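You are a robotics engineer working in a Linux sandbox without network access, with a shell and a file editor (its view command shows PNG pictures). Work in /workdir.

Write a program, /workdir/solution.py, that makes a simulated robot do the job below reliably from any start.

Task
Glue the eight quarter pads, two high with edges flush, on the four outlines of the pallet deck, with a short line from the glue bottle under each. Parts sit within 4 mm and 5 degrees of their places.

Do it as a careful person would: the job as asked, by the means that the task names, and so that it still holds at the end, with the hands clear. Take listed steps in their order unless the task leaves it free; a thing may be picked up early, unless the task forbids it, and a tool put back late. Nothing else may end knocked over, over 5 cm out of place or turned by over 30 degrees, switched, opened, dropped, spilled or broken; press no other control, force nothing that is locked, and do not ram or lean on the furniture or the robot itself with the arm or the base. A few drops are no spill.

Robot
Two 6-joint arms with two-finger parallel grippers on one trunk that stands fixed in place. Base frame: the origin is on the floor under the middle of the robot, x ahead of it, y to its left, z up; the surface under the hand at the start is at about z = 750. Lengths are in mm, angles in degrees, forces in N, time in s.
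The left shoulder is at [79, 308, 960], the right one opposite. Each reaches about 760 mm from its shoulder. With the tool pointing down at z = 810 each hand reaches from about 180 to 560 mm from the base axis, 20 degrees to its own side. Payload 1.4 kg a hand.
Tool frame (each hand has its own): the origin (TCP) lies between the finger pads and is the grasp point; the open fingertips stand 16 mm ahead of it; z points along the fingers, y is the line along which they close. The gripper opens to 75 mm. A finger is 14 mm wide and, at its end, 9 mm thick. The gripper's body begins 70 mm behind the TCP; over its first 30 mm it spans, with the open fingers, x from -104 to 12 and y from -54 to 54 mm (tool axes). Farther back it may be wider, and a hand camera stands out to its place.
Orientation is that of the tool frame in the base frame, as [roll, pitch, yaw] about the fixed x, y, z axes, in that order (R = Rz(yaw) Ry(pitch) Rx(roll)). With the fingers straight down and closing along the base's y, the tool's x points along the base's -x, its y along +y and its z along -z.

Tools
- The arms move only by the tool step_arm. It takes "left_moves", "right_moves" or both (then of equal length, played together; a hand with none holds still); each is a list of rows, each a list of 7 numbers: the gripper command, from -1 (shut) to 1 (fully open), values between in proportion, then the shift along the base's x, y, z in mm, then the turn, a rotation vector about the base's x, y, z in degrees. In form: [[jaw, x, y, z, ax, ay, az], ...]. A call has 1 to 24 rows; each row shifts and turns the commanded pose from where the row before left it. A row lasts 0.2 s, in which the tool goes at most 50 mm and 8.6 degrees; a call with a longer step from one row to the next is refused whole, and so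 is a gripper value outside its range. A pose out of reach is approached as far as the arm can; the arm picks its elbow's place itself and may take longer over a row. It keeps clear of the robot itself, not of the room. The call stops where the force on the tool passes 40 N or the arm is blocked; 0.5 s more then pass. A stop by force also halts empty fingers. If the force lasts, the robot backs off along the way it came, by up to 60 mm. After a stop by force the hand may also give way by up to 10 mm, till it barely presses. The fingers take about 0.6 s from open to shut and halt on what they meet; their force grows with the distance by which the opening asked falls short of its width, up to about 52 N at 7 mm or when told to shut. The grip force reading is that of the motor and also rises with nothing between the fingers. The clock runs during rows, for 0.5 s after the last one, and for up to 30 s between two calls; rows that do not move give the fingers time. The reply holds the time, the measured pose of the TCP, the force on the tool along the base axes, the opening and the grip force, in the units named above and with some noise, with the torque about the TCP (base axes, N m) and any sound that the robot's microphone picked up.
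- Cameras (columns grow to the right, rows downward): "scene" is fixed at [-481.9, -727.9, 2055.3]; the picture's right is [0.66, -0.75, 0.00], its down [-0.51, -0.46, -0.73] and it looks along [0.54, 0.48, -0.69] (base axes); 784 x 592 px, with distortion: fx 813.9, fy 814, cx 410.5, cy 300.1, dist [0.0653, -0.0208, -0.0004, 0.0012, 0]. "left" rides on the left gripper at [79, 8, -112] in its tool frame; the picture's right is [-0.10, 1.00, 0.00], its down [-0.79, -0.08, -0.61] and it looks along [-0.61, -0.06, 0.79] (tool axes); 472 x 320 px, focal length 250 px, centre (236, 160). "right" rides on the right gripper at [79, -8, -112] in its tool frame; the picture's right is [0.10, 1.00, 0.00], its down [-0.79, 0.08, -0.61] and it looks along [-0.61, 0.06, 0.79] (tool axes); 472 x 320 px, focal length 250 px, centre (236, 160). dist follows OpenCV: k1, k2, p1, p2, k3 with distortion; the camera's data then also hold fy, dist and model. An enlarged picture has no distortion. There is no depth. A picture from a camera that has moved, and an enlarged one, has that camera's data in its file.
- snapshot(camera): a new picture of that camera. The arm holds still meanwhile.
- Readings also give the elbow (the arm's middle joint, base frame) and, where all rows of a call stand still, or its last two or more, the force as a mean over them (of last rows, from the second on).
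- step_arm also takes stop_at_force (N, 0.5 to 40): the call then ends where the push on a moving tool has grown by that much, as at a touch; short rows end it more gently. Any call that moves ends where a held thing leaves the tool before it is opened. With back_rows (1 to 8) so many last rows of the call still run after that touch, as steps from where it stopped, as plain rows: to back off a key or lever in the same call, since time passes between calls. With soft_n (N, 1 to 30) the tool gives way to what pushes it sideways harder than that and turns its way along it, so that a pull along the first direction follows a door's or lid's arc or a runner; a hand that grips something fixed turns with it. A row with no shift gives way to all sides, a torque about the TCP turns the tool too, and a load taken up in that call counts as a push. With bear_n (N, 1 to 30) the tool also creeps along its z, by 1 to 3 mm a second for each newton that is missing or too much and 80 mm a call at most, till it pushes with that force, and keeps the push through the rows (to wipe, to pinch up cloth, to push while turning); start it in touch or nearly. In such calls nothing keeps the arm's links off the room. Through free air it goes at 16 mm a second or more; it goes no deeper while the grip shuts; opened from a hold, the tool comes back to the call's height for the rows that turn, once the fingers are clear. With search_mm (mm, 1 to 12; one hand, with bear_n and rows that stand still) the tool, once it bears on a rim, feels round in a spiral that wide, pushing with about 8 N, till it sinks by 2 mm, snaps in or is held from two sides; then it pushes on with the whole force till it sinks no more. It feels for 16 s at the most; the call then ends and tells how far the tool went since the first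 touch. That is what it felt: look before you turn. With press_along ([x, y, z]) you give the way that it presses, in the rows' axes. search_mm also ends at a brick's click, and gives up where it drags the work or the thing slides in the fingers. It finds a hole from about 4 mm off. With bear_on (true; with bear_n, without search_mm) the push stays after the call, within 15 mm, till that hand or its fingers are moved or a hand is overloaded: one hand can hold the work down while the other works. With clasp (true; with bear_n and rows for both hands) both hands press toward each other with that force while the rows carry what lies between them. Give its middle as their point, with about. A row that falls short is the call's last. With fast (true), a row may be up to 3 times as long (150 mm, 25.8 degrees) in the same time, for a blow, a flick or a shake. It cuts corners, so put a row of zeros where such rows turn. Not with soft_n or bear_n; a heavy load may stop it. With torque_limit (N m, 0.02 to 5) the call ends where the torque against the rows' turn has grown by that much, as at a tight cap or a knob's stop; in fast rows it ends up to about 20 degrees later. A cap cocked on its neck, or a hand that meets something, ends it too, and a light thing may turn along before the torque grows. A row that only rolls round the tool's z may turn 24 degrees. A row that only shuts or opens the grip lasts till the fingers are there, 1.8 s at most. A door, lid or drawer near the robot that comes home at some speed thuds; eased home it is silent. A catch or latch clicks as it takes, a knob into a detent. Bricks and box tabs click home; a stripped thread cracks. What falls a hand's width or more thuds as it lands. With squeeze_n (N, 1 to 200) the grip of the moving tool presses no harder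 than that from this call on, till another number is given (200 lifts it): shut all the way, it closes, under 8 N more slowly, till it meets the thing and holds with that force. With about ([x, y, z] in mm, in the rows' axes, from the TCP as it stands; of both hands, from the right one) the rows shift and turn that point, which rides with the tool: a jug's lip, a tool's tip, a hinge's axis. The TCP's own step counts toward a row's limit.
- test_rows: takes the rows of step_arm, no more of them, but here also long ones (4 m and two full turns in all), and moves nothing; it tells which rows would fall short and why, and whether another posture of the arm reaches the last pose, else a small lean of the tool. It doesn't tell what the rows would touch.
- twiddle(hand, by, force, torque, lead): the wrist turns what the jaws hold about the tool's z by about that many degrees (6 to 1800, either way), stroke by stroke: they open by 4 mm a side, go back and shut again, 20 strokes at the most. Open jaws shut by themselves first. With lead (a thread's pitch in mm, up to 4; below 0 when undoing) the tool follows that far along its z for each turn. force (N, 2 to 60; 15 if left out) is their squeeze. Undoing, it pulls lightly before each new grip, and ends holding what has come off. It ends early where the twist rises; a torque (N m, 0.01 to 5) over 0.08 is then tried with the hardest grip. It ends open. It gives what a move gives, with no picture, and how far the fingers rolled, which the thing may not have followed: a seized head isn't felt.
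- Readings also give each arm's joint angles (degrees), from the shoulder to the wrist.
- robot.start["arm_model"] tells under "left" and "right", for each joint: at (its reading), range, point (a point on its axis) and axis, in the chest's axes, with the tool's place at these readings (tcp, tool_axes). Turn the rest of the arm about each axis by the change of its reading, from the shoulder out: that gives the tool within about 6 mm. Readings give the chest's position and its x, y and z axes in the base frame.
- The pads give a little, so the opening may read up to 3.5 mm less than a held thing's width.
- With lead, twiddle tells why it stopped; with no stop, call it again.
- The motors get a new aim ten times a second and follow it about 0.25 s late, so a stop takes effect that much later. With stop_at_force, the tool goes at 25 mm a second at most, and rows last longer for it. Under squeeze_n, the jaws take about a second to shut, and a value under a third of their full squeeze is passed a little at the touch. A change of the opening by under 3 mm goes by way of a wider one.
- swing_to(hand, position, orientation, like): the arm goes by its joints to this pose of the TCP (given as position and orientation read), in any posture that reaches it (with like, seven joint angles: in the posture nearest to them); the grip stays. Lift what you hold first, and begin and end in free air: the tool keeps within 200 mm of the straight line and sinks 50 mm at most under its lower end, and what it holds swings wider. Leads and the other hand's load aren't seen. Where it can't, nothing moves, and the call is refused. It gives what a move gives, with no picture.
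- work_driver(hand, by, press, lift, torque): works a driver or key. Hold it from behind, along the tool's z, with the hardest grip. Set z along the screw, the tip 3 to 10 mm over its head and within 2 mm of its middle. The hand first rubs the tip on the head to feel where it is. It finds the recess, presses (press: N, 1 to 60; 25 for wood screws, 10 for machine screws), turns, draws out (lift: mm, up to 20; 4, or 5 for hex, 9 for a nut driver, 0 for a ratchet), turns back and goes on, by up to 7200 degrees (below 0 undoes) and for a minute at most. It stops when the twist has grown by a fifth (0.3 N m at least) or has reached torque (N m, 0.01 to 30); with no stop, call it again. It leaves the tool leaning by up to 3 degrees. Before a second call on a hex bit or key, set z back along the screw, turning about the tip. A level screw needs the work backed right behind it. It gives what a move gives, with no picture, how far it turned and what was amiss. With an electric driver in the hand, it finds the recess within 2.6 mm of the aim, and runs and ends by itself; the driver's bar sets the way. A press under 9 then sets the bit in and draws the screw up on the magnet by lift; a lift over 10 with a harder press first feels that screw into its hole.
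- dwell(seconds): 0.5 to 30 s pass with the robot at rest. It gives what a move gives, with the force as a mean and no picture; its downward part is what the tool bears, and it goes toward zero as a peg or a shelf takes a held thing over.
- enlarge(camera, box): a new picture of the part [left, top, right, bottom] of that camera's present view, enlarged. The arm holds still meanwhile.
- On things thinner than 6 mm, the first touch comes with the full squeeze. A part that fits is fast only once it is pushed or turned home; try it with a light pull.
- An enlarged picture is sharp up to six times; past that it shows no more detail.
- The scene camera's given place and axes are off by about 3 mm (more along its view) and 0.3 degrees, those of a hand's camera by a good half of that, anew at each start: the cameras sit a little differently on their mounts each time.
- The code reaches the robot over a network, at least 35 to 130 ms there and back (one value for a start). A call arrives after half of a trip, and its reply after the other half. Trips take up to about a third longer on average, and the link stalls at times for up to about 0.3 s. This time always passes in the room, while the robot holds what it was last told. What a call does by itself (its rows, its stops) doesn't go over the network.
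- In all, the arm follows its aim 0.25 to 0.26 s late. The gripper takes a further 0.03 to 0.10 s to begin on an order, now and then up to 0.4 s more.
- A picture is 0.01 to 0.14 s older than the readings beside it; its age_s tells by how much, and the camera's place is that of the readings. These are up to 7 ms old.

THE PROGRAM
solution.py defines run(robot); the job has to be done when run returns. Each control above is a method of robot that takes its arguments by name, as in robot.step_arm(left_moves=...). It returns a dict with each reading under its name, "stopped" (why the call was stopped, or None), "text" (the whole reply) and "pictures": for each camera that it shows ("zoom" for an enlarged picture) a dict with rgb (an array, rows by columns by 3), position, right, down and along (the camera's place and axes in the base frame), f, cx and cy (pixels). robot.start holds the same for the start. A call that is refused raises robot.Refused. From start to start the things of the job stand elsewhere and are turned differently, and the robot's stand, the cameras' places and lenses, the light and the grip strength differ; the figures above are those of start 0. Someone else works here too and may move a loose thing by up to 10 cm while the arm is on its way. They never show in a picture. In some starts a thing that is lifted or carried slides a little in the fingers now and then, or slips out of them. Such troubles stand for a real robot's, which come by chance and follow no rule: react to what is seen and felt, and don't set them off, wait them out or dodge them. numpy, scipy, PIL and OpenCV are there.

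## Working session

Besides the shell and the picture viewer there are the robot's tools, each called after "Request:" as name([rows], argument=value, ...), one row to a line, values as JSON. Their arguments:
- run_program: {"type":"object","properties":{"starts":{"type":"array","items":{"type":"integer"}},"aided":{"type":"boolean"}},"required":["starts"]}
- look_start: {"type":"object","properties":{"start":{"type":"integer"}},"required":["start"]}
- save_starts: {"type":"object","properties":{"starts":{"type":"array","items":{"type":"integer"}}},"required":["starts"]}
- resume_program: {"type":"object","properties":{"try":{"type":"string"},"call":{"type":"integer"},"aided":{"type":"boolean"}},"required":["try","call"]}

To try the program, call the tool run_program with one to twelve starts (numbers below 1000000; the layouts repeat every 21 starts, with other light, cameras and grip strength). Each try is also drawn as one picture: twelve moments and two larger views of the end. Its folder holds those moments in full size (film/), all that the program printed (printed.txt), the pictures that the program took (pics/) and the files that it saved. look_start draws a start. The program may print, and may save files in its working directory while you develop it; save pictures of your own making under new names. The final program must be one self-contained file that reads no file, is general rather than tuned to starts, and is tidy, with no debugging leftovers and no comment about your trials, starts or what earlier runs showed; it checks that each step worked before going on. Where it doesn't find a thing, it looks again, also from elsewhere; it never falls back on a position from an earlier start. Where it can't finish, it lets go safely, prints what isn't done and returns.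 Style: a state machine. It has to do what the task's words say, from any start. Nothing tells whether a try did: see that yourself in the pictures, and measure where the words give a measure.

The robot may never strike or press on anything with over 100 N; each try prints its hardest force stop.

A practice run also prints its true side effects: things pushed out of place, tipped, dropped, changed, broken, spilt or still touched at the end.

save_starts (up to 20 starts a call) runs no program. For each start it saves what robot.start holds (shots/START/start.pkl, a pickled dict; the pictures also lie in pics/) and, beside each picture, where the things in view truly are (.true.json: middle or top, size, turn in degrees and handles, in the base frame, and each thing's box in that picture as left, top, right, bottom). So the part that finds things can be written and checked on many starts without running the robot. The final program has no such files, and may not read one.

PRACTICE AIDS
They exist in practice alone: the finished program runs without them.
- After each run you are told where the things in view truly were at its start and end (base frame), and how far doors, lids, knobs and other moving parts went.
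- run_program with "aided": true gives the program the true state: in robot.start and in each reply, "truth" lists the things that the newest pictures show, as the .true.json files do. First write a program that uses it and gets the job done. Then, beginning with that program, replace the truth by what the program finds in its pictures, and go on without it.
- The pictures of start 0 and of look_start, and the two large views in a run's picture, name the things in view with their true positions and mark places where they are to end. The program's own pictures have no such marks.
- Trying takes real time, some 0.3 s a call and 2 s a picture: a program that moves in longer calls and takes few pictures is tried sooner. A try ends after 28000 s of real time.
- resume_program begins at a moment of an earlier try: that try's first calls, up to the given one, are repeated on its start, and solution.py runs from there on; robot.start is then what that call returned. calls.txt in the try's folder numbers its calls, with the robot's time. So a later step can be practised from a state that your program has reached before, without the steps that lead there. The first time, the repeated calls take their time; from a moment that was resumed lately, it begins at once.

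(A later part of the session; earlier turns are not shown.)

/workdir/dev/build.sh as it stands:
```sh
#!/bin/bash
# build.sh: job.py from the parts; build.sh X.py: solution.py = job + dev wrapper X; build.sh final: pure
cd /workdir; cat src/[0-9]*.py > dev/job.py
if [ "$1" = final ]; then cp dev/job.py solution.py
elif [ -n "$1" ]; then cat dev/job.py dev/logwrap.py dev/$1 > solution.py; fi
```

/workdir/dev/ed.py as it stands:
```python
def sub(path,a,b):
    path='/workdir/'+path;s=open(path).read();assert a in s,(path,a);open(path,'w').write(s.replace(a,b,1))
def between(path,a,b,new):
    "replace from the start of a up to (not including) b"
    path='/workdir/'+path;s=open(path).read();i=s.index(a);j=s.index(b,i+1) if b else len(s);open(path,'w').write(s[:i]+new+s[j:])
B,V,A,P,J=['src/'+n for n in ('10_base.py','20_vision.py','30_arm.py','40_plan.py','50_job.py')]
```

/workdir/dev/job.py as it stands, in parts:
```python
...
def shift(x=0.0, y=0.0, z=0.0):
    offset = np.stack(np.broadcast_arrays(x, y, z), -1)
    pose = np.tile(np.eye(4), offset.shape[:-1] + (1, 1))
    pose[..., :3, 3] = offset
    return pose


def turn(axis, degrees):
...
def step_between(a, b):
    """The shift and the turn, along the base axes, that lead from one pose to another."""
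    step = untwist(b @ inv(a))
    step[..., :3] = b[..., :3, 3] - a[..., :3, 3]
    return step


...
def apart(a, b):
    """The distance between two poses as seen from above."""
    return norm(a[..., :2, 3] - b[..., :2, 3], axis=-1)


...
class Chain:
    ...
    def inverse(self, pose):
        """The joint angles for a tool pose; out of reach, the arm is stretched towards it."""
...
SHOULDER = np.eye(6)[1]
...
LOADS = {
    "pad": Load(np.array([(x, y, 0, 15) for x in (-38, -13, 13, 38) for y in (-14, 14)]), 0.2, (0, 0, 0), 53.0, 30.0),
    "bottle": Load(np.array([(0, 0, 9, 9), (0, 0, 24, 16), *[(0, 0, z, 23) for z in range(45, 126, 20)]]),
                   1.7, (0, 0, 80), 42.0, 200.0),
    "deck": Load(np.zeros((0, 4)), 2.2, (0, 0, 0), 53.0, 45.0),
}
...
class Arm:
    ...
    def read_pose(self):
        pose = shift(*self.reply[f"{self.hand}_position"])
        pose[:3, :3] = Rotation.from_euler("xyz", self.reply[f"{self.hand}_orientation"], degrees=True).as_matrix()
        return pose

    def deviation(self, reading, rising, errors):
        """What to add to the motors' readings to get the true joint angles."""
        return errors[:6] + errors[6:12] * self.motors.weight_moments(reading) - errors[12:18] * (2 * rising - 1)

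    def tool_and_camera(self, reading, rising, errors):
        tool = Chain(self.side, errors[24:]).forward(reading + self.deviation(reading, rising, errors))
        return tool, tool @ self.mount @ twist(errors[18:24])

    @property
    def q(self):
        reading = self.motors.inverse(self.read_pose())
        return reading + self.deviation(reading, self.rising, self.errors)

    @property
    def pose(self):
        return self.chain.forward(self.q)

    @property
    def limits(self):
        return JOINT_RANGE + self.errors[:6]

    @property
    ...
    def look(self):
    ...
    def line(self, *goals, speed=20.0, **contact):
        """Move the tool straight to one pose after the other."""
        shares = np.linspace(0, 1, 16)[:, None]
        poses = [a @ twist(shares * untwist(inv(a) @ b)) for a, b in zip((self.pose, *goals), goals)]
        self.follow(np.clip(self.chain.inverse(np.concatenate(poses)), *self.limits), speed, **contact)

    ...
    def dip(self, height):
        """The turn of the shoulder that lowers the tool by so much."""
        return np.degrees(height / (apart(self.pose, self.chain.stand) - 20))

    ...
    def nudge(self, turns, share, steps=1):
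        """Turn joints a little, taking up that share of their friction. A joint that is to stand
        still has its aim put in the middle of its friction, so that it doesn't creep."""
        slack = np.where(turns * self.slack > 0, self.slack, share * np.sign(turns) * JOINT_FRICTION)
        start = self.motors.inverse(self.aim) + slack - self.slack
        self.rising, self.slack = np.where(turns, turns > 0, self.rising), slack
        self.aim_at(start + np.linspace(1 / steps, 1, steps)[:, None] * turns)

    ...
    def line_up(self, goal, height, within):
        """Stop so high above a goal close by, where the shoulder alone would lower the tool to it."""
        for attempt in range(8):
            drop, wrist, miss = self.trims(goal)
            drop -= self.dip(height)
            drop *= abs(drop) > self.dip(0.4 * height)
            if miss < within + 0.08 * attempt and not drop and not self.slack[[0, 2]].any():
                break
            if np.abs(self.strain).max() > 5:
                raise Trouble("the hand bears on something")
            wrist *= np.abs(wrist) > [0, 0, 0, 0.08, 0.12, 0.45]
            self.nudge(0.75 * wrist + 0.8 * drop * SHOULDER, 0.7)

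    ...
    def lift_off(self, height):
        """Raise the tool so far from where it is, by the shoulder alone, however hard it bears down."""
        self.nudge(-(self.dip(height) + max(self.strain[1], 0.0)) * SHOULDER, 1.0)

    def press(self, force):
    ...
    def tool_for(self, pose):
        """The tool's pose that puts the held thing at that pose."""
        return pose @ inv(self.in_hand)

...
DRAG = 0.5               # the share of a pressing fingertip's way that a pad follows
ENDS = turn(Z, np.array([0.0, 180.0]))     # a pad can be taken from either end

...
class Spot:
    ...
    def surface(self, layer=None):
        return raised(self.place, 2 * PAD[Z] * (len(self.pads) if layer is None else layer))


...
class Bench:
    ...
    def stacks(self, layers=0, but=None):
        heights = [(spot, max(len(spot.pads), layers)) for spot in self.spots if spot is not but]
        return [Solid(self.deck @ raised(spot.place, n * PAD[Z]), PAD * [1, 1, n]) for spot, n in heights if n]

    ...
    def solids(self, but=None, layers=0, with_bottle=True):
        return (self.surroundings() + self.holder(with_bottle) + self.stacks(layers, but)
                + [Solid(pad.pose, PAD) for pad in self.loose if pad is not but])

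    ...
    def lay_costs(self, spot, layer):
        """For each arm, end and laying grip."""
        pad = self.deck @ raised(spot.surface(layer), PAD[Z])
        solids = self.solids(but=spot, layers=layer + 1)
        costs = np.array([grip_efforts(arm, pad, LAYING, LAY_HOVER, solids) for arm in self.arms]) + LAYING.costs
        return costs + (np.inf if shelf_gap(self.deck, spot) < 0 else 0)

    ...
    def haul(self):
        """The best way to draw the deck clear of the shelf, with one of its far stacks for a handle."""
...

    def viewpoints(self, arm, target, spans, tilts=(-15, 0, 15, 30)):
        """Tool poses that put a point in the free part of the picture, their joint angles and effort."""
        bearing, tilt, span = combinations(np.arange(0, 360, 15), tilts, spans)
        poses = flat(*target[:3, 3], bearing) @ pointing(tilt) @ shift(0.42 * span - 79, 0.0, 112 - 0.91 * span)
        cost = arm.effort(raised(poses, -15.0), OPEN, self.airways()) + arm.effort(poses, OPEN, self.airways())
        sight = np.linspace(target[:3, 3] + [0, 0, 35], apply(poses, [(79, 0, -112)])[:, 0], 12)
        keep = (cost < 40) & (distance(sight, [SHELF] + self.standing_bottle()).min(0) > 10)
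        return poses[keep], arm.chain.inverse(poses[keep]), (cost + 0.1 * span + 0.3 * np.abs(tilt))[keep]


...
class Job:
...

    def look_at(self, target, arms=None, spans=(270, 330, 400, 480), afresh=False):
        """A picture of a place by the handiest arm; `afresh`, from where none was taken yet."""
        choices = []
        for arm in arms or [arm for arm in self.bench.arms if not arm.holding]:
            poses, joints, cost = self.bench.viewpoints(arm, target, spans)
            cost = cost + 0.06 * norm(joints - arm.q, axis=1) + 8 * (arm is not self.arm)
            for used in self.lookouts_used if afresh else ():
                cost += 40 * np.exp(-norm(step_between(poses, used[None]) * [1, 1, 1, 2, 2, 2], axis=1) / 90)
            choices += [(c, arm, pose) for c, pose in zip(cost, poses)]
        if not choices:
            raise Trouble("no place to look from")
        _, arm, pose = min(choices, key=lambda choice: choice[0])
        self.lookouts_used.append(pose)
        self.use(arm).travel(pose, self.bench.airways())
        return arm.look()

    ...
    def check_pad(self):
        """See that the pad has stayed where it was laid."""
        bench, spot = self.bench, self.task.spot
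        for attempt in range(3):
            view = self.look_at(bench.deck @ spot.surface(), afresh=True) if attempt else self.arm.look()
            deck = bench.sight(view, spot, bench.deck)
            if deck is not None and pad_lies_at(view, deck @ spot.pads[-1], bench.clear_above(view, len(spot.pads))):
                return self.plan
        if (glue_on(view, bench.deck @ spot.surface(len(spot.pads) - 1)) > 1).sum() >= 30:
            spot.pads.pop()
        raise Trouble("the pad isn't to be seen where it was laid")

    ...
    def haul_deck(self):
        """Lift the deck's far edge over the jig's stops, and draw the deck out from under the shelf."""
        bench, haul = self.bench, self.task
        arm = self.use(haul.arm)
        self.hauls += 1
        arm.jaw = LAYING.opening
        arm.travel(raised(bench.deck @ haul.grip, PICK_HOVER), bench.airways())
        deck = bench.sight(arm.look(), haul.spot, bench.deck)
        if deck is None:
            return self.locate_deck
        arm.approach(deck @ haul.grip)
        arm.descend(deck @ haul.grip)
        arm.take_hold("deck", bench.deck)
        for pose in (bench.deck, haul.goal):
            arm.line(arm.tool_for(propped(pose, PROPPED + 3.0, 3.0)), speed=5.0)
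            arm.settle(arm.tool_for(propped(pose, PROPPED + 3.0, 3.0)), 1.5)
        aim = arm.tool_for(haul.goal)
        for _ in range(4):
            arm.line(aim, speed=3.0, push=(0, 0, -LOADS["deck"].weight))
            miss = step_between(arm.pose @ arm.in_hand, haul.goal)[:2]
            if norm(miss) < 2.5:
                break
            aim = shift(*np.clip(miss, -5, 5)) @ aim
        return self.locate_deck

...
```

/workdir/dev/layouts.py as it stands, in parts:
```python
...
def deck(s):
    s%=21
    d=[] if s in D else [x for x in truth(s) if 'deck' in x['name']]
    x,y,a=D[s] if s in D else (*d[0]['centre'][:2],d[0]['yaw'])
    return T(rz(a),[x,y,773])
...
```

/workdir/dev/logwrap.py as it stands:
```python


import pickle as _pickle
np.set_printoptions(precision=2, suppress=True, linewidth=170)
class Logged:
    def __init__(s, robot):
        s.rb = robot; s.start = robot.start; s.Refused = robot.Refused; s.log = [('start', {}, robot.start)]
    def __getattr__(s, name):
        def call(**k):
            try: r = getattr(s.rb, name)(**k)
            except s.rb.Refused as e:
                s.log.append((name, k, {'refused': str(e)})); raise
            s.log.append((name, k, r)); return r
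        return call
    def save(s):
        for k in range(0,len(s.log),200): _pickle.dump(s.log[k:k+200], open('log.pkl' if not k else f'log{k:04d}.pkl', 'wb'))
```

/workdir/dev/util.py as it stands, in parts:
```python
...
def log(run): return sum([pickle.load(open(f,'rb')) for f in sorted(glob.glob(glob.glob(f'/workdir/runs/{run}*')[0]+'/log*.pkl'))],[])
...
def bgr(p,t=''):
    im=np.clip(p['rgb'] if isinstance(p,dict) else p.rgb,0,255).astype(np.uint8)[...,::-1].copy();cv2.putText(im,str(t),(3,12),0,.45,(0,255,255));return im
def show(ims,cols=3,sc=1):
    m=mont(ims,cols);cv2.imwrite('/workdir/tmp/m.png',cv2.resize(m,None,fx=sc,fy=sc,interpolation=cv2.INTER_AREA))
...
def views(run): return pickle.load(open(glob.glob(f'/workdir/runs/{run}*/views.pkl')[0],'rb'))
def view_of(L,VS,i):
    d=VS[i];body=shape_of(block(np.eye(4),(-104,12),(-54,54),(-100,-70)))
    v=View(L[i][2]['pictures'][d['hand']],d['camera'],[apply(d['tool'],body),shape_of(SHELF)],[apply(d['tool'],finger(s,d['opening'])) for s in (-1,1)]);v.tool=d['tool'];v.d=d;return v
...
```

View /workdir/tmp/m.png

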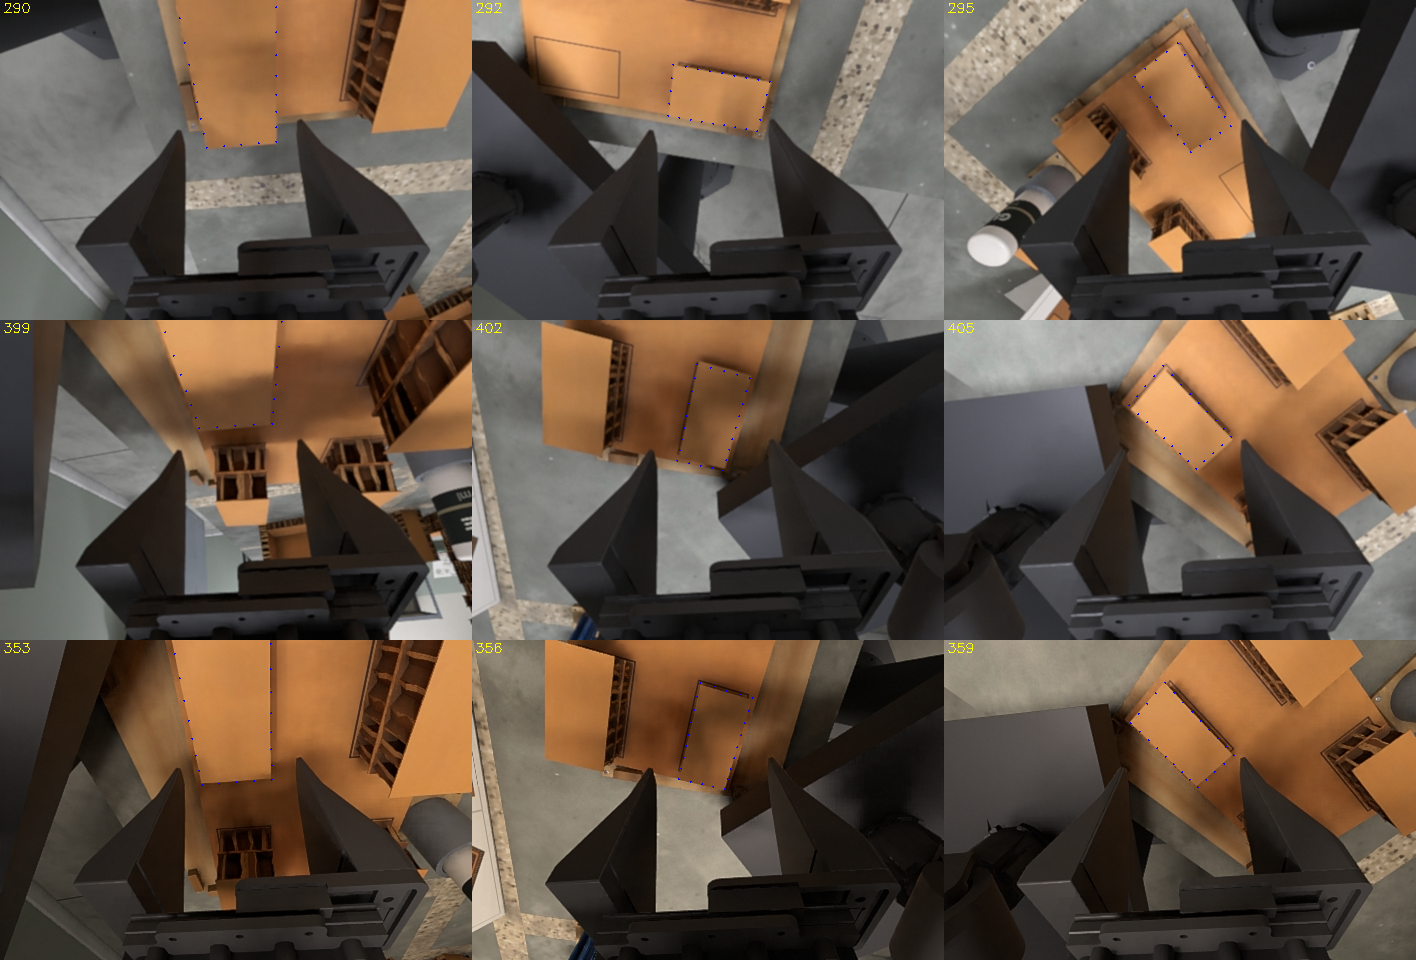

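```bash
cd /workdir/dev; cat > ../tmp/e.py <<'E'
from ed import *
sub(A,'''    @property
    def strain(self):
        """How far each joint is held back from its aim by what the tool bears on."""
        return self.motors.inverse(self.aim) - self.motors.inverse(self.read_pose()) - self.slack - self.lead

''','')
sub(A,"""        self.nudge(-(self.dip(height) + max(self.strain[1], 0.0)) * SHOULDER, 1.0)
""","""        strain = self.motors.inverse(self.aim) - self.motors.inverse(self.read_pose()) - self.slack - self.lead
        self.nudge(-(self.dip(height) + max(strain @ SHOULDER, 0.0)) * SHOULDER, 1.0)
""")
sub(A,"            if np.abs(self.strain).max() > 5:\n","            if self.reply[f\"{self.hand}_force\"][Z] > 14:\n")
sub(J,"""        aim = arm.tool_for(haul.goal)
        for _ in range(4):
            arm.line(aim, speed=3.0, push=(0, 0, -LOADS["deck"].weight))
            miss = step_between(arm.pose @ arm.in_hand, haul.goal)[:2]
            if norm(miss) < 2.5:
                break
            aim = shift(*np.clip(miss, -5, 5)) @ aim
""","""        aim = goal = arm.tool_for(haul.goal)
        for _ in range(4):
            arm.line(aim, speed=3.0, push=(0, 0, -LOADS["deck"].weight))
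            if apart(arm.pose, goal) < 3:
                break
            aim = shift(*np.clip(step_between(arm.pose, goal)[:2], -4, 4)) @ aim
""")
sub(P,"""        solids = self.solids(but=spot, layers=layer + 1)
""","""        solids = self.solids(but=spot) + [stack._replace(radius=8.0) for stack in self.stacks(layer + 1, spot)]
""")
sub(P,"def viewpoints(self, arm, target, spans, tilts=(-15, 0, 15, 30)):","def viewpoints(self, arm, target, spans, tilts=LOOK_TILTS):")
sub(P,"ENDS = turn(Z,","LOOK_TILTS = (-15, 0, 15, 30)     # with the first, the camera looks almost straight down\nENDS = turn(Z,")
sub(J,"spans=(270, 330, 400, 480), afresh=False):","spans=(270, 330, 400, 480), tilts=LOOK_TILTS, afresh=False):")
sub(J,"self.bench.viewpoints(arm, target, spans)","self.bench.viewpoints(arm, target, spans, tilts)")
sub(J,"""            view = self.look_at(bench.deck @ spot.surface(), afresh=True) if attempt else self.arm.look()
""","""            view = self.look_at(bench.deck @ spot.surface(), tilts=LOOK_TILTS[1:], afresh=True) if attempt else self.arm.look()
""")
E
PYTHONPATH=. python ../tmp/e.py; ./build.sh; (python t_plan.py 0 1 2 3 4 5 6 7 8 9 10 > ../tmp/p1a.txt & python t_plan.py 11 12 13 14 15 16 17 18 19 20 > ../tmp/p1b.txt & wait); cat ../tmp/p1[ab].txt | grep -c STUCK; grep -E '^(7|9) ' ../tmp/p1a.txt; grep -l "left the" ../runs/*/printed.txt; grep -h -B4 -A6 "left the tool" ../runs/02[2-9]*/trace.txt | cut -c1-170 | head -70
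```

```text
0
7 Gl3 l1 l7 l1 Gl3 l35 l11 l1 HAUL32 s1 c41 x76 gap21.0 Gl1 l54 Fl[560 526]15/12r15 Gl1 l2 | 0.9 4s
9 Gl3 l1 l5 l1 Gl3 l1 l8 l4 HAUL43 s0 c41 x-76 gap7.4 Fl[564 532]28/34 Gl1 l44 Gl1 l44 | 0.7 4s
../runs/021_start31/printed.txt
../runs/028_start45/printed.txt
../runs/028_start46/printed.txt
 664.9 #325 pulled [629. 188. 766.  -0.  -0.  65.] True
 664.9 #325 == pick left [629. 188.] t0 b12 r15 y-0 -> [404. 394.] 113
 681.8 #335 == set_down left
 698.1 #343 == return_bottle right
 703.9 #344 !! trouble the right arm was stopped: stopped in row 24 (right hand): the held thing left the tool; the commanded pose is now the measured one
 703.9 #344 == recover right
 706.4 #346 == take_bottle left
 717.0 #349 !! trouble the bottle isn't where it was
 717.0 #349 == recover left
 721.0 #352 == survey left
 742.5 #365 pads [(496, 479, 8), (448, -254, 4), (372, -139, 4), (412, 402, 4)] bottle False
--
 282.2 #146 == pick left [ 86. 495.] t-10 b-20 r0 y-0 -> 2 36
 297.4 #154 == gauge_pad left
 297.4 #155   hand [-0.62 -0.52 -0.99  0.07  0.01  0.21] 52.2 (62, 66)
 297.4 #155 == lay left
 306.2 #157 !! trouble the left arm was stopped: stopped in row 8 (left hand): the held thing left the tool; the commanded pose is now the measured one
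 306.2 #157 == recover left
 311.4 #160 == pick left [214. 756.] t10 b-0 r0 y-0 -> 3 8
 322.9 #167 == gauge_pad left
 322.9 #168   hand [-1.36 -0.27 -0.17  0.27  0.65 -0.12] 52.1 (73, 92)
 322.9 #168 == lay left
 327.3 #170   sight [-0.6 -0.3  0.1 -0.  -0.   0. ] 80 80 err [ 2.15  1.64 47.15 -0.12 -0.14  0.27]
```

```bash
cd /workdir/dev; cat ../runs/021_start31/printed.txt | head; cat > t34.py <<'E'
from util import *
L=log('028_start45');VS=views('028_start45')
print(L[344][2]['text'][:900]);print(L[345][2]['text'][:300])
ims=[bgr(view_of(L,VS,i),i) for i in sorted(VS) if i>344][:12]
show(ims,3)
E
python t34.py; grep -n "left the" ../runs/021_start31/*.txt | cut -c1-250
```

```text
lay: the pad doesn't come down on its place
take_bottle: the right arm was stopped: stopped in row 11 (right hand): the held thing left the tool; the commanded pose is now the measured one
take_bottle: the right arm was stopped: stopped in row 11 (right hand): the held thing left the tool; the commanded pose is now the measured one
take_bottle: can't make out the bottle in the fingers
return_bottle: can't make out the bottle in the fingers
return_bottle: can't make out the bottle in the fingers
All eight pads are glued on.
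cpu 41 time 1395
time_s: 703.9
left_position: [192.1, 526.4, 1021.6]
left_orientation: [-179.6, 21.8, -120.8]
left_force: [0.0, -1.4, -0.1]
left_moment: [0.0, -0.01, 0.0]
left_gripper_width: 75.0
left_grip_force: 0.0
left_joint angles: [-60.1, -12.0, 0.0, 106.0, 64.2, 89.3, -0.8]
left_elbow: [43.8, 273.1, 1218.6]
right_position: [648.0, 32.7, 975.8]
right_orientation: [175.6, 66.4, -153.0]
right_force: [-0.3, 0.2, 0.9]
right_moment: [-0.01, 0.0, -0.01]
right_gripper_width: 0.1
right_grip_force: 39.8
right_joint angles: [28.8, 49.8, 0.0, 58.2, 5.6, 87.2, 0.7]
right_elbow: [253.3, -192.0, 1133.6]
right joints allow a turn about the tool's z of: [110.0, -120.0]
chest position: [-0.0, 0.3, 960.0]
chest axes: [[1.0, 0.0, 0.0], [0.0, 1.0, 0.0], [0.0, 0.0, 1.0]]
heard: thud
stopped in row 24 (right hand): the held thing left the tool; the commanded pose is now the measured one
time_s: 705.0
left_position: [192.1, 526.3, 1021.6]
left_orientation: [-179.6, 21.8, -120.7]
left_force: [-0.6, -0.3, 0.3]
left_mean force: [-0.09, 0.17, -0.23]
left_moment: [0.02, 0.0, 0.0]
left_gripper_width: 75.0
left_grip_force: 0.1
left_joint angles: [-60.1, -12.0, 0.0, 106.0, 64.2, 89.2, -0.8]
../runs/021_start31/printed.txt:2:take_bottle: the right arm was stopped: stopped in row 11 (right hand): the held thing left the tool; the commanded pose is now the measured one
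../runs/021_start31/printed.txt:3:take_bottle: the right arm was stopped: stopped in row 11 (right hand): the held thing left the tool; the commanded pose is now the measured one
../runs/021_start31/trace.txt:74: 398.3 #244 !! trouble the right arm was stopped: stopped in row 11 (right hand): the held thing left the tool; the commanded pose is now the measured one
../runs/021_start31/trace.txt:131: 620.0 #374 !! trouble the right arm was stopped: stopped in row 11 (right hand): the held thing left the tool; the commanded pose is now the measured one
```

View /workdir/tmp/m.png

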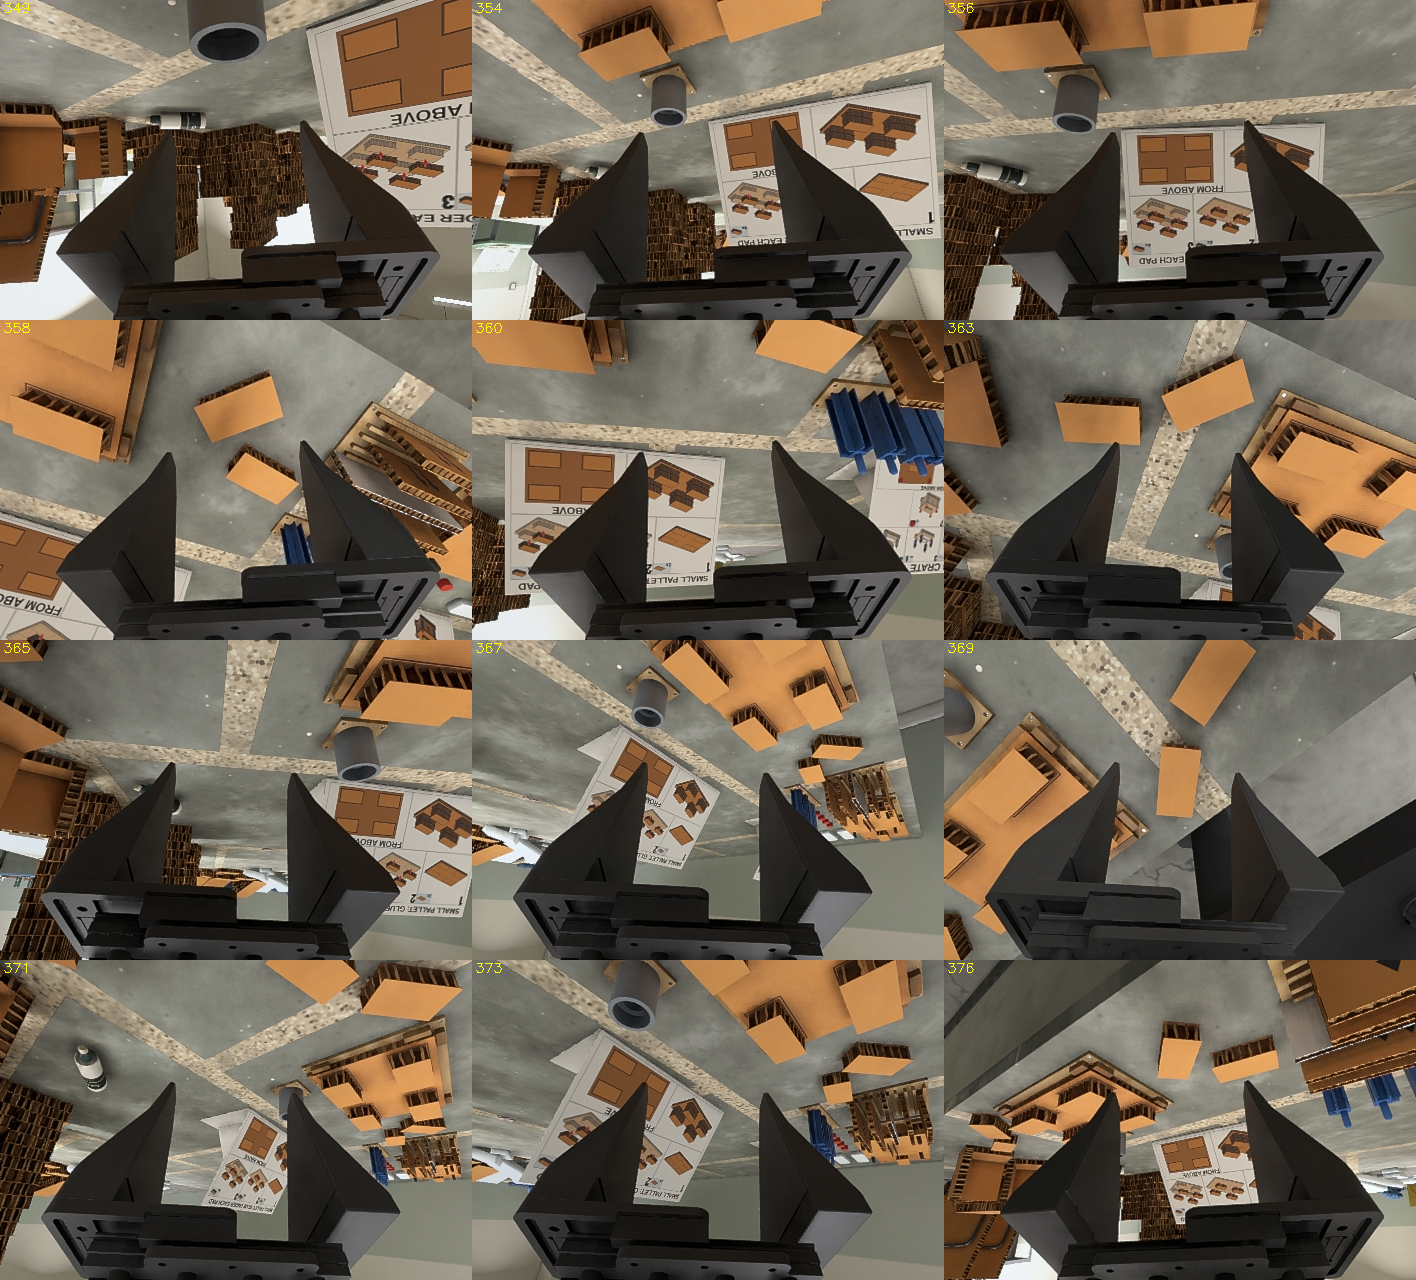

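```bash
cd /workdir/dev; ./build.sh x_run.py; cp -r ../src ../tmp/src_037; cat > score.py <<'E'
"score.py: paste 'truly, at the end' lines on stdin -> worst errors of the pads against the deck"
import sys,re,numpy as np
for line in sys.stdin:
    if 'middle' not in line: continue
    T=[(m[0].strip(),np.array(eval(m[1])),float(m[2])) for m in re.findall(r'([a-z\- ]+) middle (\[.*?\]), turned (-?[\d.]+)',line)]
    pads=[t for t in T if t[0].endswith('quarter pad')];deck=[t for t in T if t[0].endswith('deck')][0]
    P=np.array([p[1] for p in pads])-deck[1];best=None
    for a in deck[2]+np.linspace(-.5,.5,5):
        c,s=np.cos(np.radians(a)),np.sin(np.radians(a));L=P[:,:2]@np.array([[c,-s],[s,c]]);e=np.hypot(*(np.abs(L)-[88,61.5]).T)
        if best is None or (e**2).sum()<(best**2).sum(): best=e
    print(line[:4],len(pads),best.round(1),'yaw',max(abs((p[2]-deck[2]+90)%180-90) for p in pads))
E
```

```text
(no output)
```

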